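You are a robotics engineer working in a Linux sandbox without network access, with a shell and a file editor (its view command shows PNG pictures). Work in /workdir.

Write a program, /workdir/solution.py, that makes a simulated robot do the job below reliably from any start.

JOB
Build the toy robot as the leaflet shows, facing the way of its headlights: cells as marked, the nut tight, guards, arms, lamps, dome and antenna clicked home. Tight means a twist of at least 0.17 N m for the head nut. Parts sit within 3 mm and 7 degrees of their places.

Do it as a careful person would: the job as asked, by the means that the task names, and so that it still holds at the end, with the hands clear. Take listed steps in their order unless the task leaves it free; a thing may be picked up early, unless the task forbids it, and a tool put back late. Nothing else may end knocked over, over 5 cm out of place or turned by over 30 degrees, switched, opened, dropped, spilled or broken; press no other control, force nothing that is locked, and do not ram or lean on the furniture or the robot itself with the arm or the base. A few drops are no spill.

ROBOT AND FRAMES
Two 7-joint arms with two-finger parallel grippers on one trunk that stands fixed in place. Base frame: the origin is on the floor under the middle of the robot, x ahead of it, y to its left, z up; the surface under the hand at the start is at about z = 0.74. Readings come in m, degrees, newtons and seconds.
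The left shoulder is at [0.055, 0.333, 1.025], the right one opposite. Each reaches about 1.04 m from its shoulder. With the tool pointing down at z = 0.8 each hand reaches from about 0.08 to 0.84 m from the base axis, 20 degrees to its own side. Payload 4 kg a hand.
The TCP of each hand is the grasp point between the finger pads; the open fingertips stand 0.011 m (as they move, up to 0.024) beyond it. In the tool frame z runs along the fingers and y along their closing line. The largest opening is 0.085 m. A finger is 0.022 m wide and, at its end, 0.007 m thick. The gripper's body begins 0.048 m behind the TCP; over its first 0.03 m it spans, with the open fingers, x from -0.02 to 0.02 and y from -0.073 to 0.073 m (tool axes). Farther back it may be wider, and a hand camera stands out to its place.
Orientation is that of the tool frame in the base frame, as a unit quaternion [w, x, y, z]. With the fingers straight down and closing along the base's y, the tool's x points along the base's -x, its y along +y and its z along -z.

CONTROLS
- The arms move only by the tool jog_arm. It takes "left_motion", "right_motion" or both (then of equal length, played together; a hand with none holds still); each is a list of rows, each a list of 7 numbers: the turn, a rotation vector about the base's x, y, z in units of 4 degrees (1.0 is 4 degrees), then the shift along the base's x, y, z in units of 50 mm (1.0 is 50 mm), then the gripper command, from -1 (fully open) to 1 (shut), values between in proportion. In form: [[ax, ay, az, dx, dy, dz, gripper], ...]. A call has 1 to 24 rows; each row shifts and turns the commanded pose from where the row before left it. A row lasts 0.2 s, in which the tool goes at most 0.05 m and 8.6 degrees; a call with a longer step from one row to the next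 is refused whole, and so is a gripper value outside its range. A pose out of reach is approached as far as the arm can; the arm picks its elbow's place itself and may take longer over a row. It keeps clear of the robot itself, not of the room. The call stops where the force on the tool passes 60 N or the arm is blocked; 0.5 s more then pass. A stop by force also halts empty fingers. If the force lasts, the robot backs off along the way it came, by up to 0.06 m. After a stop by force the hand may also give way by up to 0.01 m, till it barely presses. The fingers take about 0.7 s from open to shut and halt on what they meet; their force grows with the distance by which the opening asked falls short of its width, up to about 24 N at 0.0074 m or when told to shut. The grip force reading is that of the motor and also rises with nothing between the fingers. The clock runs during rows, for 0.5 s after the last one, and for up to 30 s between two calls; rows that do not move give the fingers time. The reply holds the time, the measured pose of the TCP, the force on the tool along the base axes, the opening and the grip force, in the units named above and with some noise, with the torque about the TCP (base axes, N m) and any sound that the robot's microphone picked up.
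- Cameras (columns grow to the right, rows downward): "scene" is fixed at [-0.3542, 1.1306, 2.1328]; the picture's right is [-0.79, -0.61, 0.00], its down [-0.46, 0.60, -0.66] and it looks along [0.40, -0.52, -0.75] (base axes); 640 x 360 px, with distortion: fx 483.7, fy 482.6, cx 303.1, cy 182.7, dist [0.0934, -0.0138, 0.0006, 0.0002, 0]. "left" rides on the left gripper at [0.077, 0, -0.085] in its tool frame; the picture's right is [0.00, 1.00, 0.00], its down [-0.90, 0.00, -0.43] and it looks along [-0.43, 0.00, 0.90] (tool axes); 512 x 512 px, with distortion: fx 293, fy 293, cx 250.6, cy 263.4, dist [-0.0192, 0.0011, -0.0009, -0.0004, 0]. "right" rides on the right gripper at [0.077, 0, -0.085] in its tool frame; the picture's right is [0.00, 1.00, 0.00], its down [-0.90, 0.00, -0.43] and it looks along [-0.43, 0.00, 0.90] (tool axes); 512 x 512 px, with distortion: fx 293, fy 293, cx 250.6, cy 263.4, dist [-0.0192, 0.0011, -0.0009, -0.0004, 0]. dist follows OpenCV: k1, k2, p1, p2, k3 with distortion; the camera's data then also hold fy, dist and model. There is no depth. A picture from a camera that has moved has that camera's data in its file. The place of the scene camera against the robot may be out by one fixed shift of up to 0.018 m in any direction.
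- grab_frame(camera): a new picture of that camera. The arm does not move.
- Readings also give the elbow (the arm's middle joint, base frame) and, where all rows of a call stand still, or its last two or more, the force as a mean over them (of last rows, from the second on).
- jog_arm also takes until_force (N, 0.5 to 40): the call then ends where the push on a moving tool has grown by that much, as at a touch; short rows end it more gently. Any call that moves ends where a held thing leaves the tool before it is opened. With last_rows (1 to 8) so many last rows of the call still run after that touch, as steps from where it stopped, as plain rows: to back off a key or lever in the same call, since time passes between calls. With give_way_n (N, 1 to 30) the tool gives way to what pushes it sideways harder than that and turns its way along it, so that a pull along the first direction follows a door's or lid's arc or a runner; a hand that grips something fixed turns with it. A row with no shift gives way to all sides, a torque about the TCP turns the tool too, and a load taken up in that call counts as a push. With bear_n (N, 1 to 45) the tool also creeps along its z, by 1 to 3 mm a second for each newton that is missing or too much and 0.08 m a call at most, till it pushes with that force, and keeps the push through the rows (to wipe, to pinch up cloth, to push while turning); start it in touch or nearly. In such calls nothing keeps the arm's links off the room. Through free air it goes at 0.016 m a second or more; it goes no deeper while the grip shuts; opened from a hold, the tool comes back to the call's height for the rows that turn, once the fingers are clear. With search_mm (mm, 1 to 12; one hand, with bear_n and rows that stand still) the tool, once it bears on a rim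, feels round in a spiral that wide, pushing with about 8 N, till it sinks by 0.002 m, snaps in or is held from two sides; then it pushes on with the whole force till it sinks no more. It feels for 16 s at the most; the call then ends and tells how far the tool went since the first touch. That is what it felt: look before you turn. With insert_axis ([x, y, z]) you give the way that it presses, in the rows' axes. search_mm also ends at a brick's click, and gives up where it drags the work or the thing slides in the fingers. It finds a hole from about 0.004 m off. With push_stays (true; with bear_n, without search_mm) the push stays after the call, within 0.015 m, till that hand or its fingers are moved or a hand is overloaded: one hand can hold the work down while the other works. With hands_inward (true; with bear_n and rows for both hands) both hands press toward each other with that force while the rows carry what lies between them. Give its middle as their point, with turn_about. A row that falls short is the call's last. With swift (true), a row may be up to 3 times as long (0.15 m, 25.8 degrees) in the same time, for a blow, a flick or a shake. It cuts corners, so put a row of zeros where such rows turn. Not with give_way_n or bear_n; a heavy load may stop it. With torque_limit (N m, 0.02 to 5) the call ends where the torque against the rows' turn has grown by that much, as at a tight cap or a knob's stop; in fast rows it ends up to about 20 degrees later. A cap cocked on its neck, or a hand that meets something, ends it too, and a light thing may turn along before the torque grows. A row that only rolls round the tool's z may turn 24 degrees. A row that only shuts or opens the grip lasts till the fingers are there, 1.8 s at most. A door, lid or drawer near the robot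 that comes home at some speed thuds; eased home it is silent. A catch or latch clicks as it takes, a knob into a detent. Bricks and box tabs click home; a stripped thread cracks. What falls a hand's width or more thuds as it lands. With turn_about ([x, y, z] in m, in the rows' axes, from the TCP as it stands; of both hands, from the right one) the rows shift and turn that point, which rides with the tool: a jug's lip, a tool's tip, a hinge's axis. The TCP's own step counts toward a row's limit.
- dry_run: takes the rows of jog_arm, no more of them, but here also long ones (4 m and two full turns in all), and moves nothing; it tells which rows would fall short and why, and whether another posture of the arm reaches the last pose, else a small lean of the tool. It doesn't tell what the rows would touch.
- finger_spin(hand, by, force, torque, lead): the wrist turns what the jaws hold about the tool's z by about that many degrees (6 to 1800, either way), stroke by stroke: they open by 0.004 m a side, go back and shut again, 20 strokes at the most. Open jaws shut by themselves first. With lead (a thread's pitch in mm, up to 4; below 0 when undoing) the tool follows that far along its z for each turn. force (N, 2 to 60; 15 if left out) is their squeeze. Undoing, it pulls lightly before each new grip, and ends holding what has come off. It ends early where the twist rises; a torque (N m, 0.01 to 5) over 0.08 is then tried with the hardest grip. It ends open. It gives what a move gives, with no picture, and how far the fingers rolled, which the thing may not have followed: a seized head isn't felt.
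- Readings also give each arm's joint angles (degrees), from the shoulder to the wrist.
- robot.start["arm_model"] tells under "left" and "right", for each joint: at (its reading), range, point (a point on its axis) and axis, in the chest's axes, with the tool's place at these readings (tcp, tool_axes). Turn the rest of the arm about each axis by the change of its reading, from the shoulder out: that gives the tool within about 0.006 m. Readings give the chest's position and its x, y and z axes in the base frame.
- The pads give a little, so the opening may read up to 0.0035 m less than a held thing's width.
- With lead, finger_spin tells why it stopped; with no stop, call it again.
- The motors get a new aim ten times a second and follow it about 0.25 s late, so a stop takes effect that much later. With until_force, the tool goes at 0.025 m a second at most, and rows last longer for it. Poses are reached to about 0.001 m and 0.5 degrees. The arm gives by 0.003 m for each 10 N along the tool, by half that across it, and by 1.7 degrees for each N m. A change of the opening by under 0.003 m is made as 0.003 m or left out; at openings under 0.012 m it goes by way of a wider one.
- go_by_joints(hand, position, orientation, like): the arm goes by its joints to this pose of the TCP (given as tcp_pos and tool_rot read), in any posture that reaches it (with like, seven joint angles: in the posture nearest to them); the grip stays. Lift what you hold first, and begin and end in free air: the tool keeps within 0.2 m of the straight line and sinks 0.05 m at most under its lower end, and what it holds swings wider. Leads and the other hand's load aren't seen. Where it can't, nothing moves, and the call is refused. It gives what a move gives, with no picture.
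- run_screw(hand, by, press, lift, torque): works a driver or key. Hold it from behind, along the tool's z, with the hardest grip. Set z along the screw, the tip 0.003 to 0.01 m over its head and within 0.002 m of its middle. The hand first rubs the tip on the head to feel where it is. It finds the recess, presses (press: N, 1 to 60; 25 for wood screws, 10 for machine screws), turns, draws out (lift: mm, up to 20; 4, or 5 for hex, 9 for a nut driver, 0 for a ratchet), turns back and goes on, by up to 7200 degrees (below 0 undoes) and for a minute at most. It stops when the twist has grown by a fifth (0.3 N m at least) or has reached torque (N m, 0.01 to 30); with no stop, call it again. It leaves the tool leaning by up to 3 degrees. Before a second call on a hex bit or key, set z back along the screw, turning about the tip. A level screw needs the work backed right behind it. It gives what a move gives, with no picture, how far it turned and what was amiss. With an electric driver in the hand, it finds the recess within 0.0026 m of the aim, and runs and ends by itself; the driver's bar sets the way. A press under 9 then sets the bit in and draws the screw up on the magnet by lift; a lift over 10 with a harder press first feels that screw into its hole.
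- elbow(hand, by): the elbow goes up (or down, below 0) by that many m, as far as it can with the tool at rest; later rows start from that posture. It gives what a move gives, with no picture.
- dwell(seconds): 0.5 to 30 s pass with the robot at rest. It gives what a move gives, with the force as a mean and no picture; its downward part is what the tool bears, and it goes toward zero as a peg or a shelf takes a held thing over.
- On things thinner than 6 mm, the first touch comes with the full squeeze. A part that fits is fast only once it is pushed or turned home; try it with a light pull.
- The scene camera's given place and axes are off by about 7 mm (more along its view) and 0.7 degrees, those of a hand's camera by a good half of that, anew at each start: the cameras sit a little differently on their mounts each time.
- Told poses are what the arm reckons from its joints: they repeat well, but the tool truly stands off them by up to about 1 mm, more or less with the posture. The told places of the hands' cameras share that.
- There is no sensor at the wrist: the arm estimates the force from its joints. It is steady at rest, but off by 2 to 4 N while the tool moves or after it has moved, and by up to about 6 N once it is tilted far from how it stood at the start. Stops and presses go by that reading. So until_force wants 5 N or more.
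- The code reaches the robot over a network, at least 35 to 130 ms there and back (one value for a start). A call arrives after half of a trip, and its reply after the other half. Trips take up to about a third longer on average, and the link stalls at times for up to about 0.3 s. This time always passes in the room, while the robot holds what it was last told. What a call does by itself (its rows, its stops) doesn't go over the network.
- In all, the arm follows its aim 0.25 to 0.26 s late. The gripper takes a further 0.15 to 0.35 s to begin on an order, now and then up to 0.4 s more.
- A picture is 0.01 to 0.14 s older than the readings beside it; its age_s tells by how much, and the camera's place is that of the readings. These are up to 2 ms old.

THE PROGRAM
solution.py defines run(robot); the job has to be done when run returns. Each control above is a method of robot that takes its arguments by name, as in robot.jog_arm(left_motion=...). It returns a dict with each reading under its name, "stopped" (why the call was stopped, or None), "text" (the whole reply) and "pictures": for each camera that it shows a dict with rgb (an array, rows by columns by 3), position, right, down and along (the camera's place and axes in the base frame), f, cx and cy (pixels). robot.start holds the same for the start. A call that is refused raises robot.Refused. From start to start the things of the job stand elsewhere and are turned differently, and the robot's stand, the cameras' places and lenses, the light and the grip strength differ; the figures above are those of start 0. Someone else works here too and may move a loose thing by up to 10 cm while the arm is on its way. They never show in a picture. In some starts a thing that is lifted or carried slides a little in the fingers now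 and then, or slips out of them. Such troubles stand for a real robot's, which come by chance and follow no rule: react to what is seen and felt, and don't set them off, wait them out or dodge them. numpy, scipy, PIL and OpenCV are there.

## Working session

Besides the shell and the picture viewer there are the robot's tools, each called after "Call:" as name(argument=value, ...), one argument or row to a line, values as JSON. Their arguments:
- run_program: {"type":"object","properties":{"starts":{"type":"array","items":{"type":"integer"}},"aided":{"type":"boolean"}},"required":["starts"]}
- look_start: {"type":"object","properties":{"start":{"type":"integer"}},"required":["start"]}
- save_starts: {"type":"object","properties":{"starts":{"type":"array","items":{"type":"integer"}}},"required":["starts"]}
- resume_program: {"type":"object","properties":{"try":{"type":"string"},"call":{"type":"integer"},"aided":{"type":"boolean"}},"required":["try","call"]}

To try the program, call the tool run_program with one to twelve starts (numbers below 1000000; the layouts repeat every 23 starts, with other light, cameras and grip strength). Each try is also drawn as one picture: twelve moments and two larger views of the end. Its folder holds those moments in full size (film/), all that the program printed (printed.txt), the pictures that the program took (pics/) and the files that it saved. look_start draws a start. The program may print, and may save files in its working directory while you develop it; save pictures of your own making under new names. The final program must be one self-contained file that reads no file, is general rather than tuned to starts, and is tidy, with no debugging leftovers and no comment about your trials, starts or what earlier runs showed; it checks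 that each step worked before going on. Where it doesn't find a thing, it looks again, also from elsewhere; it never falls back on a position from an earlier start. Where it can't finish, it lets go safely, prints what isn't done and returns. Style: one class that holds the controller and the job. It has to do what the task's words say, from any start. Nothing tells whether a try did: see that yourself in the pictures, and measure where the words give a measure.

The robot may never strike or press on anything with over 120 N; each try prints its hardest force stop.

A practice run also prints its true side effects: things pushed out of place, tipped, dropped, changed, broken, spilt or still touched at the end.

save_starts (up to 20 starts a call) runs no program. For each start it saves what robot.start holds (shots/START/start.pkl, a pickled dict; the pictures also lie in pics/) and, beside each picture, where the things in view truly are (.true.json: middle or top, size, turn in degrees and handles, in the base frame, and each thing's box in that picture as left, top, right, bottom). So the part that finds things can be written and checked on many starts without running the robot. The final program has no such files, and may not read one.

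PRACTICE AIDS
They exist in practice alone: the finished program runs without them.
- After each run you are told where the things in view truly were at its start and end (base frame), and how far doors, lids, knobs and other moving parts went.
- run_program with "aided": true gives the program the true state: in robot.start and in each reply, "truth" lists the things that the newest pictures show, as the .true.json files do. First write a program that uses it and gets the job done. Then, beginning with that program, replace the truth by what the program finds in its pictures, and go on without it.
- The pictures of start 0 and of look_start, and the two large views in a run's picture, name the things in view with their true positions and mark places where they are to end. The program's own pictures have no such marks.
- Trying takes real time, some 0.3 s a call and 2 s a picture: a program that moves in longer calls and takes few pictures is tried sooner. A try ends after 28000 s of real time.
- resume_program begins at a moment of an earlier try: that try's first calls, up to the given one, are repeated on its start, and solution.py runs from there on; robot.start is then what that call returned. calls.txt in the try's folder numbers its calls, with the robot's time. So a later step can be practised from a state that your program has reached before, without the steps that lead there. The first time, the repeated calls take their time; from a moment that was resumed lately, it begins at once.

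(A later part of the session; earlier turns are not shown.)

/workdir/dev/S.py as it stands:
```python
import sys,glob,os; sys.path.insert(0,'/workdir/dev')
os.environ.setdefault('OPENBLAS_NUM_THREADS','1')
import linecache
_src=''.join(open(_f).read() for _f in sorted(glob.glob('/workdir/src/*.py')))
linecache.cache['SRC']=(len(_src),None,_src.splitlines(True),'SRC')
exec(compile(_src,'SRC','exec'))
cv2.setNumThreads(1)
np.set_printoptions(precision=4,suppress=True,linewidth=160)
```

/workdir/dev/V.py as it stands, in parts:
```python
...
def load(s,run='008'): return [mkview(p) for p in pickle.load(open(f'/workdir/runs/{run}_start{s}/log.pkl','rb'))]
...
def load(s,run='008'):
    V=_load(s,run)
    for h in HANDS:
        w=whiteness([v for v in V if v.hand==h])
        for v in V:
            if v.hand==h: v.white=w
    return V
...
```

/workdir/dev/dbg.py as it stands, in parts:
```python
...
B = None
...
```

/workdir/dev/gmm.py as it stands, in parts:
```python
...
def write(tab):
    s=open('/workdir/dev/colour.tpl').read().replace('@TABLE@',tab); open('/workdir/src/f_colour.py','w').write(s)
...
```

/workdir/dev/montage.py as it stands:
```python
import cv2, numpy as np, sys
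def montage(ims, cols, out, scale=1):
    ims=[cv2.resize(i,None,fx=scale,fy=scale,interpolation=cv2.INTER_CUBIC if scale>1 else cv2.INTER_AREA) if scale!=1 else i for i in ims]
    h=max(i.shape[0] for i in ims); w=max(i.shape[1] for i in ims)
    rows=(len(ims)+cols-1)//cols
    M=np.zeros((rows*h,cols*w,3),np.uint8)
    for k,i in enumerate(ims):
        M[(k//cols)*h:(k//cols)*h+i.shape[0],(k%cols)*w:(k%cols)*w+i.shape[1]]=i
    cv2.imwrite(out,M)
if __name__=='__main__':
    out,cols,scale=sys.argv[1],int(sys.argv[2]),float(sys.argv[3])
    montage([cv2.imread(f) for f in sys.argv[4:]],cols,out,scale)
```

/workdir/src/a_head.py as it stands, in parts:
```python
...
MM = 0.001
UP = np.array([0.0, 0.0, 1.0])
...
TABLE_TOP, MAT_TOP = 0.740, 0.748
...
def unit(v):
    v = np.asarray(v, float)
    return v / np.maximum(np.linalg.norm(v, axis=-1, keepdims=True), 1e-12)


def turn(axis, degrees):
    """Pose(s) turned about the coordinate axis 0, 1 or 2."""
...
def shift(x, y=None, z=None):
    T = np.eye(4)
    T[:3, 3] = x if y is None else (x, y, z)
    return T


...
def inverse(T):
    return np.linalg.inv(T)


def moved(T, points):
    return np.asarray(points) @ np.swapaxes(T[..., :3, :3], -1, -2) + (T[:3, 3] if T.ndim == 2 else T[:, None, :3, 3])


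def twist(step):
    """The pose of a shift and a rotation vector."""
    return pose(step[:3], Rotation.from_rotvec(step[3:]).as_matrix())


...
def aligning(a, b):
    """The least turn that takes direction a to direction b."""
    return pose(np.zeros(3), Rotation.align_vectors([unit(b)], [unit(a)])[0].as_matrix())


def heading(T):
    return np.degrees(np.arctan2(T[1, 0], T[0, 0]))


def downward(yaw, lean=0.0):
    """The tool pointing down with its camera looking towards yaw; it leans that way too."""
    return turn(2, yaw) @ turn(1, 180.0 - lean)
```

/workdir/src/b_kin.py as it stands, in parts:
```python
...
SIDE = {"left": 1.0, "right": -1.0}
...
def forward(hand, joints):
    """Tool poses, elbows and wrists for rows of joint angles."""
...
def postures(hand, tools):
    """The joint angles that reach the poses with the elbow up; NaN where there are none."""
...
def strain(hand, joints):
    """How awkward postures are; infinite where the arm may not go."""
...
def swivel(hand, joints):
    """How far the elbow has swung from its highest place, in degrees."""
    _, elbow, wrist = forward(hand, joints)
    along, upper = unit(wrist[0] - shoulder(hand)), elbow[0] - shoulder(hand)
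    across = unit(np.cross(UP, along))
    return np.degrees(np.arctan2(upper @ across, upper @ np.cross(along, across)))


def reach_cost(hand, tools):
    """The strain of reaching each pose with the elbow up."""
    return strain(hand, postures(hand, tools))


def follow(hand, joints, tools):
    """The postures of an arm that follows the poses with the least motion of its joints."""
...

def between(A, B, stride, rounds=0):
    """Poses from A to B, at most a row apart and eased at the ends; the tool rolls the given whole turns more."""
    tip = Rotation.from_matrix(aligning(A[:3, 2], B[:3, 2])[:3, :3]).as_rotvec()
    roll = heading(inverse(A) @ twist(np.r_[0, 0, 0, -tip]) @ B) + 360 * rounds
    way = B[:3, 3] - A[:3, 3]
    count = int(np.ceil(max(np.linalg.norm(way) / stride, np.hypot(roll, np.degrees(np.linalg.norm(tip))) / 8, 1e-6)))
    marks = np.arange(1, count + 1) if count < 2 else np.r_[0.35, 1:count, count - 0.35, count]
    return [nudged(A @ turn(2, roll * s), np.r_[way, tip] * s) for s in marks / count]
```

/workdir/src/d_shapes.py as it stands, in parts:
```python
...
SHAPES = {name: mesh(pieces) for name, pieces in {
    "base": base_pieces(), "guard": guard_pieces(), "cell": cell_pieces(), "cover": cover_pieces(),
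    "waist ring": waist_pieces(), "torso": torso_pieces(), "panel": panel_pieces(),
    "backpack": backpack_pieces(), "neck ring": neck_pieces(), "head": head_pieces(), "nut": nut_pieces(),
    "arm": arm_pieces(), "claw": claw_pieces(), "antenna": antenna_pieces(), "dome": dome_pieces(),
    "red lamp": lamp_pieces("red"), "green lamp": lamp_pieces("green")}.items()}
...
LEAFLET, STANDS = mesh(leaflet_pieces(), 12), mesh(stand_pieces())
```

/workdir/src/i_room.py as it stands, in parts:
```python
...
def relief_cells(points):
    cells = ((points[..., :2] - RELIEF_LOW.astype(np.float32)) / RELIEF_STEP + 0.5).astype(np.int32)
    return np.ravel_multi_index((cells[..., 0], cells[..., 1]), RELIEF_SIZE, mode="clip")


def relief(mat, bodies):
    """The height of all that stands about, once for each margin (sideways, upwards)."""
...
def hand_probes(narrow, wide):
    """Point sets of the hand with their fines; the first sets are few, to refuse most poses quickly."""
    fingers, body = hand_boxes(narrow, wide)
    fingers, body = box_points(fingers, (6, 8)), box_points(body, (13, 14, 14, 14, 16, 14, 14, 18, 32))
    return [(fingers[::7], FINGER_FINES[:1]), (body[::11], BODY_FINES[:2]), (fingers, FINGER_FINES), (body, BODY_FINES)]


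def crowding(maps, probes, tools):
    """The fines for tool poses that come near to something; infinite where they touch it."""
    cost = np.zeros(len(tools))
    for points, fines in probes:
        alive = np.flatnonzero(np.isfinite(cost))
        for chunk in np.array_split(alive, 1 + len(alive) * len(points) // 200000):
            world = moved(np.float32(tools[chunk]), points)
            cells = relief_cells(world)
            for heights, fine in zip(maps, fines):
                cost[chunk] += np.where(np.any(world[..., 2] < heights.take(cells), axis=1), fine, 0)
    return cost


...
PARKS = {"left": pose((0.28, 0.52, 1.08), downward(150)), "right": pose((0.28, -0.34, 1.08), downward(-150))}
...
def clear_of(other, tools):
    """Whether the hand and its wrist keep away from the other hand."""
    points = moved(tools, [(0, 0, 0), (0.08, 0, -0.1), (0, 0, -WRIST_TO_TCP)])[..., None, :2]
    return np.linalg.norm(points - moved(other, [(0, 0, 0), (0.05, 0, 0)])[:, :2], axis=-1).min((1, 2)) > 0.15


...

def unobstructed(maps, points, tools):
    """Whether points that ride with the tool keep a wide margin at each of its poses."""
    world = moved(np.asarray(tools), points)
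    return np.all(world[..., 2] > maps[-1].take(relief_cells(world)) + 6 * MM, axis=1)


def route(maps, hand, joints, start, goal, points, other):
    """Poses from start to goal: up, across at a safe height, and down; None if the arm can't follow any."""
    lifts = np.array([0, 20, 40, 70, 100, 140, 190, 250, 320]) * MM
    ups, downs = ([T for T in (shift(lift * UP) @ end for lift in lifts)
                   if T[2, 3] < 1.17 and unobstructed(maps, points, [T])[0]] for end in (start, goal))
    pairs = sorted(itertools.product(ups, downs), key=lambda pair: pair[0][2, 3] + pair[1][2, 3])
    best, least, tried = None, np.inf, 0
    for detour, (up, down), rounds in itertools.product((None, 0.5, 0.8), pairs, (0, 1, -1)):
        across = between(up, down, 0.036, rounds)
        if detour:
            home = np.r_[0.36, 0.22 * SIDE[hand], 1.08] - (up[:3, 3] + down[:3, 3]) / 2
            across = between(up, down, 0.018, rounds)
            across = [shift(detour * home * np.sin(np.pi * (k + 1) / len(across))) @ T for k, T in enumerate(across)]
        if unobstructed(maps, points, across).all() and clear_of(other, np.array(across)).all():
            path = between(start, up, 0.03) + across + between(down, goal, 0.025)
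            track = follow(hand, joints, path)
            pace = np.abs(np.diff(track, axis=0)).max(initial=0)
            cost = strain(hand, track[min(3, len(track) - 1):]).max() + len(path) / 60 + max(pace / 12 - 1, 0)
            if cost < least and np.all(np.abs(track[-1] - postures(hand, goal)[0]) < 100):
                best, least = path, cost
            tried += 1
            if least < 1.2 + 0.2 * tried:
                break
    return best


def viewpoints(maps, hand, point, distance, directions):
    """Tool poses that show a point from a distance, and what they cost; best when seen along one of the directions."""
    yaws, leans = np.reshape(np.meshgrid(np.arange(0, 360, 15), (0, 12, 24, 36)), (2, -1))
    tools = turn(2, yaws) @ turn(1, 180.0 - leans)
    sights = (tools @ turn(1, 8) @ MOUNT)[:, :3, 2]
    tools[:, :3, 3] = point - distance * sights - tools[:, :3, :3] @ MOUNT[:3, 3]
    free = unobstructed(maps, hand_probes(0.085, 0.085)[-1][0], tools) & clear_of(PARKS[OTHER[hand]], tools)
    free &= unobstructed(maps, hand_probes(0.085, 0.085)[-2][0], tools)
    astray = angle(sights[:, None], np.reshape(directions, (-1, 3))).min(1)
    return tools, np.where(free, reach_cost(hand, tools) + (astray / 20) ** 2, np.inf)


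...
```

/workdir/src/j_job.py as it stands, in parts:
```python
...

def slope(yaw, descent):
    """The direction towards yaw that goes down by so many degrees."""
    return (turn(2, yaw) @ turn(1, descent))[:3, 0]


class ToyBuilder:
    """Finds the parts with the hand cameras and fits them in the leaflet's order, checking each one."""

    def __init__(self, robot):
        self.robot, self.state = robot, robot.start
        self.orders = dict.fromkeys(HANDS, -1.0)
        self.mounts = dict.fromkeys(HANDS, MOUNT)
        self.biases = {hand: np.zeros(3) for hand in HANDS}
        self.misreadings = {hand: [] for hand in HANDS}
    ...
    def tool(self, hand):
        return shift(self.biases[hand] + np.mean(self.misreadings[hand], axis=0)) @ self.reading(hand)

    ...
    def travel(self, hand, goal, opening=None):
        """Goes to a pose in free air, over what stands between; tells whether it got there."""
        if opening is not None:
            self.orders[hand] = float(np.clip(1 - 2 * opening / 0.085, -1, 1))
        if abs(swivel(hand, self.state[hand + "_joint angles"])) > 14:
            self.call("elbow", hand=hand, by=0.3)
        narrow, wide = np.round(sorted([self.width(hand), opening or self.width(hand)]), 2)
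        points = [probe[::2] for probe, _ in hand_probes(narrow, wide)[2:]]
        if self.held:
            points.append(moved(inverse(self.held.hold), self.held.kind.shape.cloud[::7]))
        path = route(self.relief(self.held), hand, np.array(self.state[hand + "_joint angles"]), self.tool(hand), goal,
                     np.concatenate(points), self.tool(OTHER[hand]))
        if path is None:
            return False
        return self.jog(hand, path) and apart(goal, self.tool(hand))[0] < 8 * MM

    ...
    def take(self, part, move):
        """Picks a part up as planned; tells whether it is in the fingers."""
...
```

```bash
cd /workdir; cat src/e_render.py src/g_fit.py src/h_find.py; cut -c1-150 src/f_colour.py | grep -v '^    "' | head -60
```

```text
# ---------------------------------------------------------------- drawing shapes into a view

def project(view, points):
    """Pixels and depths of world points."""
    local = (np.asarray(points) - view.camera[:3, 3]) @ view.camera[:3, :3]
    return view.focal * local[..., :2] / np.maximum(local[..., 2:], 1e-3) + view.centre, local[..., 2]


def rays(view, pixels):
    flat = (np.asarray(pixels, float) - view.centre) / view.focal
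    return unit(np.concatenate([flat, np.ones(flat.shape[:-1] + (1,))], axis=-1) @ view.camera[:3, :3].T)


def at_height(view, pixels, z):
    d = rays(view, pixels)
    return view.camera[:3, 3] + d * (z - view.camera[2, 3]) / np.minimum(d[..., 2:], -1e-3)


def window(view, shape, T, margin):
    """The pixel box (left, top, right, bottom) round a shape, or None if it is out of view."""
    pixels, depth = project(view, moved(T, shape.corners))
    pixels = pixels[depth > 0.02]
    if not len(pixels):
        return None
    size = view.image.shape[1::-1]
    low = np.clip(np.floor(pixels.min(0) - margin), 0, size).astype(int)
    high = np.clip(np.ceil(pixels.max(0) + margin), 0, size).astype(int)
    return None if np.any(high - low <= margin) else np.r_[low, high]


def spans(first, last):
    """For ranges of integers: the range that each member belongs to, and the member."""
    count = np.maximum(last - first + 1, 0)
    owner = np.repeat(np.arange(len(count)), count)
    return owner, np.arange(len(owner)) - np.repeat(np.cumsum(count) - count - first, count)


def render(view, bodies, box, step=1):
    """The nearest face at every step-th pixel of the box; face -1 stands for nothing."""
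    corners = np.concatenate([moved(T, s.points)[s.faces] for s, T in bodies])
    normals = np.concatenate([s.normals @ T[:3, :3].T for s, T in bodies])
    levels = np.sum(normals * corners[:, 0], axis=1)
    pixels, depth = project(view, corners)
    pixels = (pixels - box[:2]) / step
    width, height = (box[2:] - box[:2] + step - 1) // step
    clearance = normals @ view.camera[:3, 3] - levels
    keep = np.flatnonzero((clearance > 1e-6) & (depth.min(1) > 0.012) & (pixels[..., 0].max(1) >= 0)
                          & (pixels[..., 0].min(1) <= width))
    tri = pixels[keep]
    tri = np.take_along_axis(tri, np.argsort(tri[..., 1], axis=1)[..., None], axis=1)
    face, row = spans(np.ceil(np.maximum(tri[:, 0, 1], 0)).astype(int),
                      np.floor(np.minimum(tri[:, 2, 1], height - 1)).astype(int))
    (x0, y0), (x1, y1), (x2, y2) = tri[face].transpose(1, 2, 0)
    long = x0 + (x2 - x0) * (row - y0) / (y2 - y0 + 1e-9)
    short = np.where(row < y1, x0 + (x1 - x0) * (row - y0) / (y1 - y0 + 1e-9),
                     x1 + (x2 - x1) * (row - y1) / (y2 - y1 + 1e-9))
    line, column = spans(np.ceil(np.clip(np.minimum(long, short), 0, width)).astype(int),
                         np.floor(np.clip(np.maximum(long, short), -1, width - 1)).astype(int))
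    face = keep[face]
    slope = -(normals[face] @ view.camera[:3, :3]) / clearance[face, None]
    start = (slope[:, 0] * (box[0] - view.centre[0]) / view.focal[0]
             + slope[:, 1] * (box[1] + step * row - view.centre[1]) / view.focal[1] + slope[:, 2])
    nearness = start[line] + (slope[:, 0] * step / view.focal[0])[line] * column
    keys = np.full(width * height, -1)
    np.maximum.at(keys, (row * width)[line] + column, (nearness * 1e6).astype(np.int64) << 20 | face[line])
    return Record(face=np.where(keys < 0, -1, keys & 0xFFFFF).reshape(height, width), box=box, step=step,
                  normals=np.r_[normals, [UP]], levels=np.r_[levels, -10.0],
                  materials=np.concatenate([s.materials for s, _ in bodies] + [[MATERIAL["other"]]]),
                  body=np.concatenate([np.full(len(s.faces), k) for k, (s, _) in enumerate(bodies)] + [[-1]]))


def outline(view, shape, T, others, spacing=2.5):
    """Points on the visible edges of a shape, with the materials to their two sides."""
    box = window(view, shape, T, 5)
    if box is None:
        return None
    eye = moved(inverse(T), view.camera[:3, 3])
    facing = np.sum(shape.normals * (eye - shape.points[shape.faces[:, 0]]), axis=1)[shape.beside] > 0
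    edges = shape.edges[(facing[:, 0] != facing[:, 1]) | (shape.sharp & facing[:, 0])]
    ends, depth = project(view, moved(T, shape.points[edges]))
    along = ends[:, 1] - ends[:, 0]
    length = np.minimum(np.linalg.norm(along, axis=1), 900) * (depth.min(1) > 0.02) / spacing
    reached = np.r_[0, np.cumsum(length)]
    edge, tick = spans(np.ceil(reached[:-1]).astype(int), np.ceil(reached[1:]).astype(int) - 1)
    share = ((tick - reached[edge]) / length[edge])[:, None]
    points = (1 - share) * shape.points[edges[edge, 0]] + share * shape.points[edges[edge, 1]]
    world = moved(T, points)
    normal = unit(along[edge])[:, ::-1] * (1, -1)
    probes = project(view, world)[0][:, None] + np.array([-1.3, 1.3, -3.0, 3.0])[:, None] * normal[:, None]
    probes = np.round(probes).astype(int) - box[:2]
    inside = np.all((probes >= 0) & (probes < box[2:] - box[:2]), axis=(1, 2))
    drawn = render(view, [(shape, T)] + others, box)
    face = drawn.face[tuple(np.clip(probes, 0, box[2:] - box[:2] - 1)[..., ::-1].transpose(2, 0, 1))]
    normals, materials, body = drawn.normals[face], drawn.materials[face], drawn.body[face]
    above = np.sum(normals * world[:, None], axis=2) - drawn.levels[face]
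    reach = 0.8 * MM + 2.5 * np.linalg.norm(world - view.camera[:3, 3], axis=1, keepdims=True) / view.focal[0]
    own = (np.abs(above) < reach) & (body == 0)
    crease = own[:, 0] & own[:, 1] & (materials[:, 0] == materials[:, 1])
    keep = inside & own[:, :2].any(1) & np.all(above[:, :2] > -reach, axis=1)
    keep &= np.all(materials != MATERIAL["hand"], axis=1)
    keep &= ~crease | (np.sum(normals[:, 0] * normals[:, 1], axis=1) < 0.86)
    plain = np.all((materials[:, :2] == materials[:, 2:]) & (np.sum(normals[:, :2] * normals[:, 2:], axis=2) > 0.8), axis=1)
    return Record(points=points[keep], normal=normal[keep], materials=materials[keep, :2], plain=plain[keep],
                  edges=edges[edge][keep], share=share[keep]) if keep.sum() > 3 else None



# ---------------------------------------------------------------- fitting shapes to edges

def bystanders(view, shape, T, bodies):
    """Those of the bodies, and the fingers, that may hide a shape or lie right behind it."""
    eye = view.camera[:3, 3]
    centre = moved(T, shape.centre) - eye
    spread = lambda radius, to: np.degrees(np.arcsin(min(1.0, radius / np.linalg.norm(to))))
    near = []
    for other, place in list(bodies) + [(view.fingers, view.tool)]:
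        to = moved(place, other.centre) - eye
        if other is not shape or place is not T:
            if angle(centre, to) < spread(shape.radius, centre) + spread(other.radius, to):
                near.append((other, place))
    return near


def edge_places(view, edge, pixels, reach):
    """Where the picture has an edge across from each outline point, and how far to trust it."""
    steps = np.arange(-reach - 2.5, reach + 2.6, 0.5)
    along = edge.normal[:, ::-1] * (1, -1)
    grid = pixels[:, None] + steps[:, None] * edge.normal[:, None]
    profile = sum(cv2.remap(view.image, (grid + k * along[:, None]).astype(np.float32), None, cv2.INTER_CUBIC,
                            borderMode=cv2.BORDER_REPLICATE).astype(np.float32) for k in (-1, 0, 1)) / 3
    slope = np.linalg.norm(profile[:, 6:-2] - profile[:, 2:-6], axis=2) / 2
    low, here, high = slope[:, :-2], slope[:, 1:-1], slope[:, 2:]
    first, second = (colour_index(view, side) for side in (profile[:, :-10], profile[:, 10:]))
    a, b = edge.materials[:, :1], edge.materials[:, 1:]
    suits = COLOUR_FITS[first, a] * COLOUR_FITS[second, b]
    suits = suits * np.where(a == b, 0.5, 1 - 0.8 * np.maximum(COLOUR_FITS[first, b] * (b > 0), COLOUR_FITS[second, a] * (a > 0)))
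    merit = (here >= low) & (here >= high)
    merit = merit * here ** 2 / (here ** 2 + 36) * (0.05 + suits)
    rows = np.arange(len(pixels))
    best = rows, np.argmax(merit * here ** 0.25 * np.exp(-0.5 * (steps[5:-5] / reach) ** 2), axis=1)
    shifts = steps[5:-5][best[1]] + 0.25 * (low - high)[best] / np.minimum((low - 2 * here + high)[best], -1e-6)
    trust = np.minimum(1.0, 2.5 * merit[best]) * np.where(edge.plain, 1.0, 0.4)
    return pixels + np.clip(shifts, -reach - 1, reach + 1)[:, None] * edge.normal, trust


def sighting(view, shape, T, bodies, reach):
    """The outline of a shape in a view, matched to the picture's edges."""
    size = view.focal[0] * shape.radius / np.linalg.norm(moved(T, shape.centre) - view.camera[:3, 3])
    edge = outline(view, shape, T, bystanders(view, shape, T, bodies), np.clip(size / 25, 1.2, 3.5))
    if edge is not None:
        edge.found, edge.trust = edge_places(view, edge, project(view, moved(T, edge.points))[0], reach)
    return edge


def evidence(view, edge, T, reach):
    """Normal equations for nudging T; the camera may be off by the view's slack (metres)."""
    world = moved(T, edge.points)
    pixels, depth = project(view, world)
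    miss = np.sum((edge.found - pixels) * edge.normal, axis=1)
    slope = np.c_[edge.normal * view.focal, -np.sum(edge.normal * (pixels - view.centre), axis=1)]
    slope = slope / depth[:, None] @ view.camera[:3, :3].T
    camera = np.c_[slope, np.cross(world - view.camera[:3, 3], slope)] * view.slack * (1, 1, 1, 2, 2, 2)
    swelling = 0.2 * np.diff(edge.materials == 0, axis=1) * np.where(edge.materials[:, :1] == 0, -1, 1)
    J = np.c_[slope, np.cross(world - T[:3, 3], slope), camera, swelling]
    weight = edge.trust / (1 + (miss / (0.2 + 0.3 * reach)) ** 2) ** 2
    weight = weight / (0.4 ** 2 * (1 + weight.sum() / 120))
    H, b = J.T @ (J * weight[:, None]), J.T @ (weight * miss)
    through = H[:6, 6:] @ np.linalg.inv(H[6:, 6:] + np.eye(7))
    return H[:6, :6] - through @ H[6:, :6], b[:6] - through @ b[6:], np.minimum(1, 2 * edge.trust) * (np.abs(miss) < 1.2)


def certainty(metres, degrees, frame=None, lever=np.zeros(3)):
    """The information matrix of spreads along, and about, the axes of a frame at the end of a lever."""
    spread = np.r_[np.broadcast_to(metres, 3), np.radians(np.broadcast_to(degrees, 3))]
    carried = np.eye(6)
    carried[:3, 3:] = np.cross(np.eye(3), lever).T
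    carried = carried if frame is None else np.kron(np.eye(2), frame[:3, :3].T) @ carried
    return carried.T @ np.diag(spread ** -2.0) @ carried


def fit(shape, guess, prior, views, bodies, reaches=(5, 3, 2, 1.5), start=None):
    """The pose near the guess that suits the views, and the share of its outline that they bear out."""
    T = guess if start is None else start
    H, matched = prior, []
    for reach in reaches:
        edges = [(view, sighting(view, shape, T, bodies, reach)) for view in views]
        for _ in range(3):
            H, b, matched = prior, prior @ offset(guess, T), []
            for view, edge in edges:
                if edge is not None:
                    more_H, more_b, good = evidence(view, edge, T, reach)
                    H, b, matched = H + more_H, b + more_b, matched + list(good)
            T = nudged(T, np.linalg.solve(H, b))
    return Record(T=T, information=H, seen=len(matched), match=np.sum(matched) / max(len(matched), 1))


def calibrate(views, landmarks, reaches):
    """Corrects the views and the landmarks: for each hand, its camera's mount and the bias of its readings."""
    hands = {hand: 12 * i for i, hand in enumerate(HANDS)}
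    first = 12 * len(HANDS)
    prior = linalg.block_diag(*[certainty(4 * MM, 0.6), certainty(0.6 * MM, 1e-3)] * len(HANDS), *[m.prior for m in landmarks])
    guesses = [mark.T for mark in landmarks]
    mounts = {view.hand: inverse(view.tool) @ view.camera for view in views}
    biases = {view.hand: nudged(np.eye(4), offset(view.tool, view.told)) for view in views}
    for reach in reaches:
        bodies = [(mark.shape, mark.T) for mark in landmarks]
        pairs = [(view, k, sighting(view, *body, bodies, reach)) for view in views for k, body in enumerate(bodies)]
        pairs += [(view, None, sighting(view, view.fingers, view.tool, [], reach)) for view in views]
        for _ in range(3):
            H, b = prior, prior @ np.concatenate(
                [np.r_[offset(MOUNT, mounts[hand]), offset(np.eye(4), biases[hand])] for hand in HANDS]
                + [offset(guess, mark.T) for guess, mark in zip(guesses, landmarks)])
            for view, k, edge in pairs:
                if edge is None:
                    continue
                T = view.tool if k is None else landmarks[k].T
                more_H, more_b, _ = evidence(view, edge, T, reach)
                link, carried = np.zeros((6, len(b))), np.eye(6)
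                carried[:3, 3:] = np.cross(T[:3, 3] - view.camera[:3, 3], np.eye(3))
                link[:, hands[view.hand]:][:, :6] = -carried @ np.kron(np.eye(2), view.tool[:3, :3])
                if k is not None:
                    link[:3, hands[view.hand] + 6:][:, :3] = -np.eye(3)
                    link[:, first + 6 * k:][:, :6] = np.eye(6)
                H, b = H + link.T @ more_H @ link, b + link.T @ more_b
            steps = iter(np.linalg.solve(H, b).reshape(-1, 6))
            for hand in HANDS:
                mounts[hand], biases[hand] = nudged(mounts[hand], next(steps)), nudged(biases[hand], next(steps))
            for mark in landmarks:
                mark.T = nudged(mark.T, next(steps))
            for view in views:
                view.tool = shift(biases[view.hand][:3, 3]) @ view.told
                view.camera = view.tool @ mounts[view.hand]
    return mounts, {hand: bias[:3, 3] for hand, bias in biases.items()}


# ---------------------------------------------------------------- finding things on the bench

SIDES = [np.eye(4), turn(0, 90), turn(0, -90), turn(1, 90), turn(1, -90), turn(0, 180)]
ROUND = 24


def kind_of(name, key, spins, count=1, lies=()):
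    """A part's telling material, how many turns about z leave it the same, and the sides that it often lies on."""
    return Record(name=name, shape=SHAPES[name], key=MATERIAL[key], spins=spins, count=count,
                  lies=[SIDES[k] for k in (0, *lies)])


KINDS = {row[0]: kind_of(*row) for row in (
    ("base", "grey", 1), ("torso", "blue", 1), ("cover", "blue", 2), ("head", "grey", 1), ("guard", "red", 2, 2),
    ("panel", "cream", 1), ("antenna", "red", ROUND), ("waist ring", "black", ROUND), ("arm", "black", 1, 2, (1, 2)),
    ("cell", "navy", ROUND, 2, (1,)), ("dome", "orange", ROUND), ("backpack", "gold", 1, 1, (1, 2, 3, 4)),
    ("neck ring", "brass", ROUND), ("nut", "brass", ROUND, 1, (1, 5)), ("claw", "red", 1, 2),
    ("green lamp", "green", ROUND, 1, (1,)), ("red lamp", "red", ROUND, 1, (1,)))}
BENCH = np.array([(-0.183, -0.61), (0.34, 0.58)])


def lookup(view, points, table):
    """The entries of a picture-sized table under world points; zero out of view."""
    pixels, depth = project(view, points)
    pixels[depth < 0.02] = -9
    return cv2.remap(table, np.clip(pixels, -9, 999).astype(np.float32), None, cv2.INTER_NEAREST)


def uncovered(view, bodies):
    """The pixels that show neither the fingers nor one of the bodies."""
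    size = view.image.shape[1::-1]
    free = render(view, list(bodies) + [(view.fingers, view.tool)], np.r_[0, 0, size], 2).face < 0
    return cv2.erode(cv2.resize(free.astype(np.float32), size, interpolation=cv2.INTER_NEAREST), np.ones((3, 3)))


def on_bench(view, mat):
    """The pixels that look at the part of the table where things may lie."""
    size = view.image.shape[1::-1]
    pixels = np.stack(np.meshgrid(np.arange(1.5, size[0], 4), np.arange(1.5, size[1], 4)), axis=-1)
    local = moved(inverse(mat), at_height(view, pixels, TABLE_TOP))[..., :2]
    return cv2.resize(np.float32(np.all((local > BENCH[0]) & (local < BENCH[1]), axis=-1)), size)


def best_border(views, places, inside, outside):
    """The place that has wood on the outside of a border and none on its inside."""
    score = np.zeros(len(places))
    for view in views:
        wood = (cv2.blur(COLOUR_FITS[view.tones, MATERIAL["wood"]], (3, 3)) + 1) * uncovered(view, [])
        for k in range(0, len(places), 4000):
            within, beyond = (lookup(view, moved(places[k:k + 4000], side), wood) for side in (inside, outside))
            score[k:k + 4000] += np.sum((beyond - within) * (within * beyond > 0), axis=1)
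    return places[np.argmax(score)]


def grid_of(xs, ys, z, yaws):
    x, y, yaw = np.reshape(np.meshgrid(xs, ys, yaws), (3, -1))
    places = turn(2, yaw)
    places[:, :3, 3] = np.c_[x, y, np.full(len(x), z)]
    return places


def border(half_x, half_y, count):
    """Points along a rectangle's four sides."""
    corners = oblong(half_x, half_y)
    points = np.linspace(corners, np.roll(corners, -1, axis=0), count + 2)[1:-1].reshape(-1, 2)
    return np.c_[points, np.zeros(len(points))] * MM


def find_mat(views):
    places = grid_of(np.arange(0.3, 0.68, 0.008), np.arange(-0.14, 0.26, 0.008), MAT_TOP, (-3, -1.5, 0, 1.5, 3))
    guess = best_border(views, places, border(131, 421, 12), border(149, 439, 12))
    return fit(MAT, guess, certainty((0.01, 0.01, 1e-4), (0.02, 0.02, 2)), views, [], (8, 4, 2))


def find_leaflet(views, mat):
    card = turn(1, -65) @ shift(0.15, 0, 0)
    inside, outside = (moved(card, border(150 + d, 220 + d, 8)) for d in (-12, 12))
    places = mat @ grid_of(np.arange(0.1, 0.46, 0.012), np.arange(-0.5, 0.5, 0.012), TABLE_TOP - MAT_TOP, np.arange(-42, 43, 4))
    guess = best_border(views, places, inside, outside)
    return fit(LEAFLET, guess, certainty((0.01, 0.01, 0.001), (0.1, 0.1, 3)), views, [], (8, 5, 3))


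def floor_under(mat, points):
    local = moved(inverse(mat), points)
    return np.where(np.all(np.abs(local[..., :2]) < np.multiply(MAT_HALF, MM), axis=-1), MAT_TOP, TABLE_TOP)


def settled(shape, T, mat):
    """The pose in which a part comes to rest below T, and how sure that makes it; over the mat's edge it tips."""
    middle = moved(T, shape.middle)
    local = moved(inverse(mat), middle)
    beyond = np.abs(local[:2]) - np.multiply(MAT_HALF, MM)
    edge = mat @ turn(2, 90 * np.argmax(beyond) + 180 * (local[np.argmax(beyond)] < 0))
    tips = np.arange(0, 33, 2) if -2 * MM < beyond.max() < shape.radius else np.zeros(1)
    tipped = shift(middle) @ edge @ turn(1, tips) @ inverse(edge)
    tipped[:, :3, 3] = middle
    tipped = tipped @ shift(-middle) @ T
    points = moved(tipped, shape.cloud)
    lift = np.max(floor_under(mat, points) - points[..., 2], axis=1)
    best = np.argmin(lift + 1e-5 * tips)
    level = np.ptp(floor_under(mat, points[best] + 2 * MM * np.sign(points[best] - middle))) == 0
    prior = certainty((0.01, 0.01, 3e-4), (1.0, 1.0, 20)) if level else certainty((0.01, 0.01, 0.003), (4, 10, 20), edge)
    return shift(0, 0, lift[best]) @ tipped[best], prior


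def likelihood(shape, T, views):
    """How the colours bear a pose out: the area (in square cm) that agrees less that which doesn't, and its share."""
    total = area = 1e-9
    for view in views:
        box = window(view, shape, T, 1)
        if box is not None:
            drawn = render(view, [(shape, T)], box)
            part = np.s_[box[1]:box[3], box[0]:box[2]]
            weight = (drawn.face >= 0) * view.free[part] * (100 * project(view, T[:3, 3])[1] / view.focal[0]) ** 2
            total += np.sum(weight * COLOUR_ODDS[view.tones[part], drawn.materials[drawn.face]]) / 3
            area += weight.sum()
    return total, total / area


def hot_spots(kind, views, mat):
    """Places on the bench that show a part's telling colour, the likeliest first."""
    shape, step = kind.shape, 4 * MM
    x, y = np.meshgrid(*[np.arange(*ends, step) for ends in BENCH.T])
    points = moved(mat, np.stack([x, y, np.full(x.shape, min(abs(shape.middle[2]), 0.03) + 2 * MM)], axis=-1))
    heat = sum(lookup(v, points, np.maximum(COLOUR_ODDS[v.tones, kind.key] - 1, 0) * v.free) for v in views)
    heat = heat / np.maximum(sum(lookup(v, points, v.free) for v in views), 1)
    size = min(shape.radius, 0.06) / step
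    heat = cv2.GaussianBlur(heat, (0, 0), 0.45 * size)
    peaks = (heat == ndimage.maximum_filter(heat, int(1.5 * size))) & (heat > 0.08 * heat.max() + 0.01)
    return points[peaks][np.argsort(-heat[peaks])]


def guesses_at(kind, spot, views, mat, sides):
    """A part on each side and in each heading, slid about a spot to where its colours suit best; best first."""
    shape, spins = kind.shape, kind.spins
    size = min(shape.radius, 0.075)
    scale, half, slide = size / 15, 22, 12
    offsets = np.moveaxis(np.mgrid[-half - slide:half + slide + 1, -half - slide:half + slide + 1], 0, -1)
    points = spot + scale * np.stack([offsets[..., 1], -offsets[..., 0], 0 * offsets[..., 0]], axis=-1)
    merit = lambda v: lookup(v, points[half:-half, half:-half], v.free).mean() / np.linalg.norm(v.camera[:3, 3] - spot) ** 2
    layers = []
    for view in sorted(views, key=merit)[-2:]:
        eye = view.camera[:3, 3]
        overhead = Record(camera=pose(eye, turn(0, 180)), focal=np.full(2, (eye[2] - spot[2]) / scale),
                          centre=half + (eye - spot)[:2] * (1, -1) / scale)
        odds = {m: lookup(view, points, COLOUR_ODDS[view.tones, m] * view.free) for m in np.unique(shape.materials)}
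        layers.append((overhead, odds))
    guesses = []
    for side in sides:
        upright = abs(side[2, 2]) > 0.5
        for yaw in np.arange(0, 360 / (spins if upright else 1), 15):
            T = standing(shape, turn(2, yaw) @ side, np.r_[spot[:2], floor_under(mat, spot)])
            score = 0
            for overhead, odds in layers:
                drawn = render(overhead, [(shape, T)], np.array([0, 0, 2 * half + 1, 2 * half + 1]))
                materials = drawn.materials[drawn.face]
                score = score + sum(cv2.matchTemplate(odds[m], np.float32(materials == m), cv2.TM_CCORR) for m in odds)
            row, column = np.unravel_index(np.argmax(score), score.shape)
            guesses.append((score.max(), shift((column - slide) * scale, (slide - row) * scale, 0) @ T))
    return [T for _, T in sorted(guesses, key=lambda guess: -guess[0])]


def difference(kind, A, B):
    """The angle between two poses of a part, where turns that leave it the same don't count."""
    spins = kind.spins
    if spins == ROUND:
        return angle(A[:3, 2], B[:3, 2])
    return min(apart(A @ turn(2, 360 * k / spins), B)[1] for k in range(spins))


def judged(kind, guess, prior, views, bodies, reaches=(4, 2.5, 1.5)):
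    """A fit with its colour evidence and its merit, which is near 1 for a true find."""
    found = fit(kind.shape, guess, prior, views, bodies, reaches)
    area, fill = likelihood(kind.shape, found.T, views)
    found.merit = (found.match + fill) / 1.6
    found.score = max(area, 0) * found.merit ** 2
    return found


def identify(kind, spot, views, bodies, mat, sides, known=()):
    """The pose at a spot that the views bear out best; their uncovered pixels must be marked."""
    rivals = list(known)
    for T in guesses_at(kind, spot, views, mat, sides)[:30]:
        if len(rivals) < 5 and all(difference(kind, T, other) > 35 for other in rivals):
            rivals.append(T)
    fits = [judged(kind, *settled(kind.shape, T, mat), views, bodies) for T in rivals]
    fits.sort(key=lambda found: -found.score)
    others = [found.score for found in fits if difference(kind, found.T, fits[0].T) > 35]
    fits[0].lead = fits[0].score / max(others + [1e-9])
    return fits[0]


def facing(kind, T, views):
    """Evidence that a part stands as at T and not turned round, from the pixels in which the two would differ."""
    total = 0.0
    for view in views:
        box = window(view, kind.shape, T, 4)
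        if box is not None:
            part = np.s_[box[1]:box[3], box[0]:box[2]]
            drawn = [render(view, [(kind.shape, T @ turn(2, a))], box) for a in (0, 180)]
            this, that = (d.materials[d.face] for d in drawn)
            differ = ndimage.binary_erosion((this != that) & (this * that > 0), np.ones((2, 2))) * view.free[part]
            total += np.sum(differ * (COLOUR_FITS[view.tones[part], this] - COLOUR_FITS[view.tones[part], that]))
    return total


def mark_free(views, bodies, mat):
    for view in views:
        view.free = uncovered(view, bodies) * on_bench(view, mat)


def search(kind, views, bodies, mat, sides):
    """The best find of a part anywhere on the bench, among what the bodies leave uncovered."""
    mark_free(views, bodies, mat)
    best = Record(merit=0)
    for spot in hot_spots(kind, views, mat)[:5]:
        if best.merit < 0.85:
            best = max(best, identify(kind, spot, views, bodies, mat, sides), key=lambda found: found.merit)
    return best


# ---------------------------------------------------------------- colours

# Each material's shades against the mat: share; mean brightness, blueness, redness; their spread (Cholesky).
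SHADES = {
             (26, -75, 47, -23, 26, -0.1, 8.9, 0.6, -4.6, 3.3),
             (69, -3, 58, -27, 21, -1.9, 7.9, 1.3, -5, 2.3)],
             (47, -21, 71, -21, 24, -5.9, 9.1, 2.7, -3.7, 2.3)],
            (54, -52, -7.1, 112, 21, 1.9, 3.8, -3.8, -7.3, 8.4),
            (39, -20, 6.1, 68, 21, 2.7, 3.8, -11, -11, 9.8)],
              (37, -32, -50, -77, 25, 12, 11, 11, 11, 3.6)],
               (77, -43, -70, 70, 24, -2.8, 6.3, -0.4, -2.1, 3)],
             (37, -42, -87, 25, 29, -3.3, 8.3, -3, -0.9, 3.5),
             (31, 27, -56, -2.1, 15, 1.8, 10, -0.8, -1.8, 5.1)],
             (80, 14, 17, -6.9, 24, 0.9, 2.3, -0.4, -0.4, 1.8)],
              (83, -90, 9.6, -2.4, 29, 3, 3.6, -1.6, -0.6, 2.6)],
              (82, 29, 10, -4.3, 22, 1.9, 3.1, -1, -0.8, 1.9)],
              (56, -17, 14, -5.1, 20, 1.3, 3.5, -0.6, -1.3, 2.2)],
              (56, -24, -63, 20, 38, 4.4, 6.4, -5.1, -2, 3.2),
              (29, 33, -38, -3.3, 19, 7.2, 12, -4.7, -5.1, 5.2)],
}
TONE_LOW, TONE_STEP, TONE_COUNT = np.array([-230, -130, -120]), np.array([12, 2.5, 2.5]), (28, 100, 108)


def colour_tables():
    tone = TONE_LOW + TONE_STEP * (np.indices(TONE_COUNT).reshape(3, -1).T + 0.5)
    density = np.full((len(tone), len(MATERIALS)), 2e-8, np.float32)
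    for name, shades in SHADES.items():
        for share, *numbers in shades:
            spread = np.zeros((3, 3))
            spread[np.tril_indices(3)] = numbers[3:]
            far = np.sum(((tone - numbers[:3]) @ np.linalg.inv(spread).T) ** 2, axis=1)
            density[:, MATERIAL[name]] += share / 1400 / np.linalg.det(spread) * (1 + far / 8) ** -5.5
    fits = density / (density + 0.15 * density.max(1, keepdims=True) + 1e-7)
    fits[:, MATERIAL["other"]] = 1
    bench = 0.6 * density[:, [MATERIAL["mat"]]] + 0.4 * density[:, [MATERIAL["wood"]]]
    return fits, np.clip(np.log(density / (bench + 0.03 * density.max(1, keepdims=True) + 1e-7)), -3, 3)


COLOUR_FITS, COLOUR_ODDS = colour_tables()


def colour_index(view, colours):
    r, g, b = np.moveaxis(colours * (128 / view.white).astype(np.float32), -1, 0)
    total = r + g + b + 45
    tone = (100 * np.log(total / 429), 300 * (b - g) / total, 300 * (r - g) / total)
    return np.ravel_multi_index([((t - low) / step).astype(int) for t, low, step in zip(tone, TONE_LOW, TONE_STEP)],
                                TONE_COUNT, mode="clip")


def whiteness(views):
    pixels = np.mgrid[4:508:6, 4:316:6].reshape(2, -1).T
    colours = []
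    for view in views:
        x, y, _ = at_height(view, pixels, MAT_TOP).T
        colours.append(view.image[pixels[:, 1], pixels[:, 0]][(x > 0.2) & (x < 0.75) & (np.abs(y - 0.1) < 0.55)])
    colours = np.concatenate(colours) + 1.0
    tints = np.log(colours[:, ::2] / colours[:, 1:2])
    tint = np.array([0.145, -0.29])
```

```bash
cd /workdir/dev; cat V.py | head -50; cat > r1.py <<'E'
from S import *
import pickle,sys
def case(run,v,hand,joints,goal,other,held=None):
    d=pickle.load(open(f'/workdir/runs/{run}/{v}.pkl','rb'))
    mat=d['fixtures'][1]
    bodies=[(LEAFLET,d['fixtures'][0]),(STANDS,mat)]+[(SHAPES[n],T) for n,T,f in d['parts'] if not (held and f)]
    maps=relief(mat,bodies)
    joints=np.array(joints,float)
    start=forward(hand,joints)[0][0]
    print('start',start[:3,3],start[:3,2])
    points=np.concatenate([p[::2] for p,_ in hand_probes(0.03,0.08)[2:]])
    lifts = np.array([0, 20, 40, 70, 100, 140, 190, 250, 320]) * MM
    for nm,end in (('up',start),('down',goal)):
        print(nm,[(int(l*1000),bool(unobstructed(maps,points,[shift(l*UP)@end])[0]),round(float(reach_cost(hand,shift(l*UP)@end)[0]),1),bool(clear_of(other,np.array([shift(l*UP)@end]))[0])) for l in lifts])
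    return maps,start,points
maps,start,points=case('009_start9','v016_check','right',[40.1, 63.5, 12.9, 39.4, -24.5, 89.7, -49.6],PARKS['right'],PARKS['left'])
j=np.array([40.1, 63.5, 12.9, 39.4, -24.5, 89.7, -49.6])
print(route(maps,'right',j,start,PARKS['right'],points,PARKS['left']) is not None, swivel('right',j))
goal=forward('right',np.array([56.19,58.04,0,55.85,16.13,91.75,30.76]))[0][0]
j=np.array([74.0, 50.6, -0.1, 75.6, -1.6, 38.9, 4.3])
maps,start,points=case('009_start12','v017_inspect','right',j,goal,PARKS['left'],1)
print(route(maps,'right',j,start,goal,points,PARKS['left']) is not None)
E
./py r1.py
```

```text
from S import *
import pickle,geo,time,functools
from montage import montage
@functools.lru_cache(None)
def fing(w): return mesh(finger_pieces(w),20)
def mkview(p,cam=None):
    K=geo.camK(p); m=cv2.initUndistortRectifyMap(K,np.array(p['dist']),None,K,p['rgb'].shape[1::-1],cv2.CV_32FC1)
    im=cv2.remap(p['rgb'],*m,cv2.INTER_CUBIC,borderMode=cv2.BORDER_REPLICATE)
    h=p['hand']; c=pose(p['position'],Rotation.from_matrix(geo.camR(p)).as_matrix())
    return Record(image=im,camera=(c if cam is None else cam).copy(),focal=np.array([p['f'],p['fy']]),centre=np.array([p['cx'],p['cy']]),hand=h,tool=c@inverse(MOUNT),told=c@inverse(MOUNT),opening=p['widths'][h],fingers=fing(round(p['widths'][h],4)),name=p.get('name'),truth=p.get('truth'),white=np.ones(3),slack=0.0005)
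def load(s,run='008'): return [mkview(p) for p in pickle.load(open(f'/workdir/runs/{run}_start{s}/log.pkl','rb'))]
def draw(view,bodies,c=None,half=None,size=330,others=[],gam=0.8):
    s0,T0=bodies[0]
    c=moved(T0,s0.centre) if c is None else np.array(c); half=half or s0.radius*1.15
    uv,d=project(view,c); r=half/max(d,.01)*293; s=size/(2*r)
    M=np.array([[-s,0,size/2+s*uv[0]],[0,-s,size/2+s*uv[1]]])
    im=cv2.warpAffine((255*(np.clip(view.image,0,255)/255)**gam)[:,:,::-1].astype(np.uint8),M,(size,size),flags=cv2.INTER_CUBIC)
    for k,(sh,T) in enumerate(bodies):
        o=outline(view,sh,T,bystanders(view,sh,T,bodies+others),max(1,5/s))
        if o is None: continue
        for p in project(view,moved(T,o.points))[0]@M[:,:2].T+M[:,2]:
            cv2.circle(im,(int(p[0]*16),int(p[1]*16)),12,(0,255,0) if k==0 else (255,255,0),-1,cv2.LINE_AA,4)
    return im
def at(x,y,z,yaw): return shift(x,y,z)@turn(2,yaw)
def label(im,t): cv2.putText(im,t,(2,12),0,0.42,(0,0,0),3); cv2.putText(im,t,(2,12),0,0.42,(255,255,255),1); return im
_load=load
def load(s,run='008'):
    V=_load(s,run)
    for h in HANDS:
        w=whiteness([v for v in V if v.hand==h])
        for v in V:
            if v.hand==h: v.white=w
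    return V
PAL=np.array([(255,0,255),(110,130,140),(60,110,170),(255,140,40),(140,0,0),(0,0,255),(0,200,0),(0,128,255),(0,230,255),(220,220,220),(0,0,0),(190,255,220),(130,90,130),(0,130,150),(200,0,200),(40,40,40)],np.uint8)
def classes(v):
    F=COLOUR_FITS[colour_index(v,v.image)].copy(); F[...,0]=.3; return PAL[F.argmax(-1)]
start [0.5217 0.1014 0.8489] [-0.2848  0.0825 -0.955 ]
up [(0, False, 0.0, True), (20, False, 0.0, True), (40, False, 0.0, True), (70, False, 0.0, True), (100, False, 0.1, True), (140, False, 1.1, True), (190, True, inf, True), (250, True, inf, True), (320, True, inf, True)]
down [(0, True, 0.0, True), (20, True, 0.0, True), (40, True, 0.0, True), (70, True, 0.0, True), (100, True, 0.0, True), (140, True, 0.2, True), (190, True, inf, True), (250, True, inf, True), (320, True, inf, True)]
False 5.888647969579843
start [0.2341 0.305  0.8075] [ 0.0525  0.2526 -0.9662]
up [(0, True, 0.0, True), (20, True, 0.0, True), (40, True, 0.0, True), (70, True, 0.0, True), (100, True, 0.0, True), (140, True, 0.0, True), (190, True, 0.0, True), (250, True, 0.0, True), (320, True, 0.0, True)]
down [(0, False, 0.0, True), (20, False, 0.0, True), (40, False, 0.0, True), (70, False, 0.0, True), (100, False, 0.1, True), (140, True, 0.4, True), (190, True, inf, True), (250, True, inf, True), (320, True, inf, True)]
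True
```

```bash
cd /workdir && python - <<'E'
import re
s=open('src/i_room.py').read()
a=s.index('def unobstructed'); b=s.index('def viewpoints')
new='''def unobstructed(maps, points, tools):
    """Whether points that ride with the tool keep a wide margin at each of its poses, and stay over all loose parts."""
    world = moved(np.asarray(tools), points)
    return np.all(world[..., 2] > np.maximum(maps[-1].take(relief_cells(world)), MAT_TOP + 0.06) + 6 * MM, axis=1)


def exits(maps, hand, points, tool, other):
    """Poses in the open that lie in a straight line from a tool pose, with their costs; the cheapest first."""
    directions = [UP, -tool[:3, 2]] + [slope(yaw, descent) for yaw in range(0, 360, 45) for descent in (-55, -15)]
    lengths = np.arange(21) * 0.01
    options = []
    for k, direction in enumerate(directions):
        line = np.array([shift(length * direction) @ tool for length in lengths])
        cost = np.cumsum(crowding(maps, [(points, (4, 0.4, 0.05))], line) + 0.03) + 0.2 * (k > 0)
        cost += reach_cost(hand, line) * (lengths > 0) if k or lengths[0] else np.nan_to_num(reach_cost(hand, line), posinf=99) * (lengths > 0)
        free = np.flatnonzero(unobstructed(maps, points, line) & clear_of(other, line) & (cost < 90) & (lengths >= 0.04 * (k > 0)))
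        options += [(cost[i], line[i]) for i in free[:1 if k else None:5]]
    return sorted(options, key=lambda option: option[0])[:7]


def route(maps, hand, joints, start, goal, points, other):
    """Poses from start out into the open, across, and in to the goal; None if the arm can't follow any."""
    ends = itertools.product(*(exits(maps, hand, points, end, other) for end in (start, goal)))
    options = []
    for (cost_out, out), (cost_in, back) in ends:
        middle, aside = (out[:3, 3] + back[:3, 3]) / 2, unit(np.cross(UP, back[:3, 3] - out[:3, 3]))
        home = np.array([0.36, 0.22 * SIDE[hand], 1.08]) - middle
        bows = [0 * UP, 0.5 * home, home] + [up * UP + out * aside for up in (0.04, 0.13) for out in (0, -0.1, 0.1, -0.2, 0.2)]
        options += [(cost_out + cost_in + 5 * np.linalg.norm(bow), out, back, bow) for bow in bows]
    best, least, posture = None, np.inf, postures(hand, goal)[0]
    for tried, (bound, out, back, bow) in enumerate(sorted(options, key=lambda option: option[0])):
        if least < bound + 0.8 + 0.05 * tried:
            break
        for rounds in (0, 1, -1):
            across = between(out, back, 0.036, rounds, bow)
            if unobstructed(maps, points[::2], across).all() and clear_of(other, np.array(across)).all():
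                path = between(start, out, 0.014) + across + between(back, goal, 0.012)
                track = follow(hand, joints, path)
                pace = np.abs(np.diff(track, axis=0)).max(initial=0)
                cost = bound + strain(hand, track[min(5, len(track) - 1):]).max() + len(across) / 60 + max(pace / 12 - 1, 0)
                if cost < least and np.all(np.abs(track[-1] - posture) < 100):
                    best, least = path, cost
                    break
    return best


'''
new=new.replace("cost += reach_cost(hand, line) * (lengths > 0) if k or lengths[0] else np.nan_to_num(reach_cost(hand, line), posinf=99) * (lengths > 0)","cost[1:] += reach_cost(hand, line[1:])").replace("(cost < 90)","np.isfinite(cost)").replace("[up * UP + out * aside for up in (0.04, 0.13) for out in","[up * UP + wide * aside for up in (0.04, 0.13) for wide in")
s=s[:a]+new+s[b:]
open('src/i_room.py','w').write(s)
s=open('src/b_kin.py').read()
a=s.index('def between')
s=s[:a]+'''def between(A, B, stride, rounds=0, bow=np.zeros(3)):
    """Poses from A to B, at most a row apart and eased at the ends; the tool rolls the given whole turns more,
    and the way bulges by the bow."""
    tip = Rotation.from_matrix(aligning(A[:3, 2], B[:3, 2])[:3, :3]).as_rotvec()
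    roll = heading(inverse(A) @ twist(np.r_[0, 0, 0, -tip]) @ B) + 360 * rounds
    way = B[:3, 3] - A[:3, 3]
    length = max(np.linalg.norm(way + np.pi * bow), np.linalg.norm(way - np.pi * bow))
    count = int(np.ceil(max(length / stride, np.hypot(roll, np.degrees(np.linalg.norm(tip))) / 8, 1e-6)))
    shares = (np.arange(1, count + 1) if count < 2 else np.r_[0.35, 1:count, count - 0.35, count]) / count
    poses = A @ turn(2, roll * shares)
    poses[:, :3, :3] = Rotation.from_rotvec(np.outer(shares, tip)).as_matrix() @ poses[:, :3, :3]
    poses[:, :3, 3] += np.outer(shares, way) + np.outer(np.sin(np.pi * shares), bow)
    return list(poses)
'''
open('src/b_kin.py','w').write(s)
s=open('src/j_job.py').read()
a=s.index('def slope'); b=s.index('class ToyBuilder')
sl=s[a:b]; s=s[:a]+s[b:]
s=s.replace("points = [probe[::2] for probe, _ in hand_probes(narrow, wide)[2:]]","points = [probe for probe, _ in hand_probes(narrow, wide)[2:]]")
open('src/j_job.py','w').write(s)
s=open('src/a_head.py').read()
s=s.replace("def downward(",sl+"def downward(")
open('src/a_head.py','w').write(s)
E
cd dev; sed -i 's/p\[::2\] for p,_/p for p,_/' r1.py; cat >> r1.py <<'E'
import time;t=time.time();p=route(maps,'right',j,start,goal,points,PARKS['left']);print(time.time()-t,len(points),np.array(p)[::3,:3,3])
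E
./py r1.py | tail -24
```

```text
start [0.5217 0.1014 0.8489] [-0.2848  0.0825 -0.955 ]
up [(0, False, 0.0, True), (20, False, 0.0, True), (40, False, 0.0, True), (70, False, 0.0, True), (100, False, 0.1, True), (140, False, 1.1, True), (190, True, inf, True), (250, True, inf, True), (320, True, inf, True)]
down [(0, True, 0.0, True), (20, True, 0.0, True), (40, True, 0.0, True), (70, True, 0.0, True), (100, True, 0.0, True), (140, True, 0.2, True), (190, True, inf, True), (250, True, inf, True), (320, True, inf, True)]
True 5.888647969579843
start [0.2341 0.305  0.8075] [ 0.0525  0.2526 -0.9662]
up [(0, False, 0.0, True), (20, False, 0.0, True), (40, True, 0.0, True), (70, True, 0.0, True), (100, True, 0.0, True), (140, True, 0.0, True), (190, True, 0.0, True), (250, True, 0.0, True), (320, True, 0.0, True)]
down [(0, False, 0.0, True), (20, False, 0.0, True), (40, False, 0.0, True), (70, False, 0.0, True), (100, False, 0.1, True), (140, False, 0.4, True), (190, True, inf, True), (250, True, inf, True), (320, True, inf, True)]
True
0.10749220848083496 1474 [[0.2341 0.305  0.8121]
 [0.2341 0.305  0.8428]
 [0.2527 0.2786 0.8517]
 [0.3083 0.1994 0.8643]
 [0.3639 0.1201 0.8769]
 [0.401  0.0673 0.8853]
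 [0.4091 0.0592 0.8689]
 [0.4172 0.0511 0.8526]]
```

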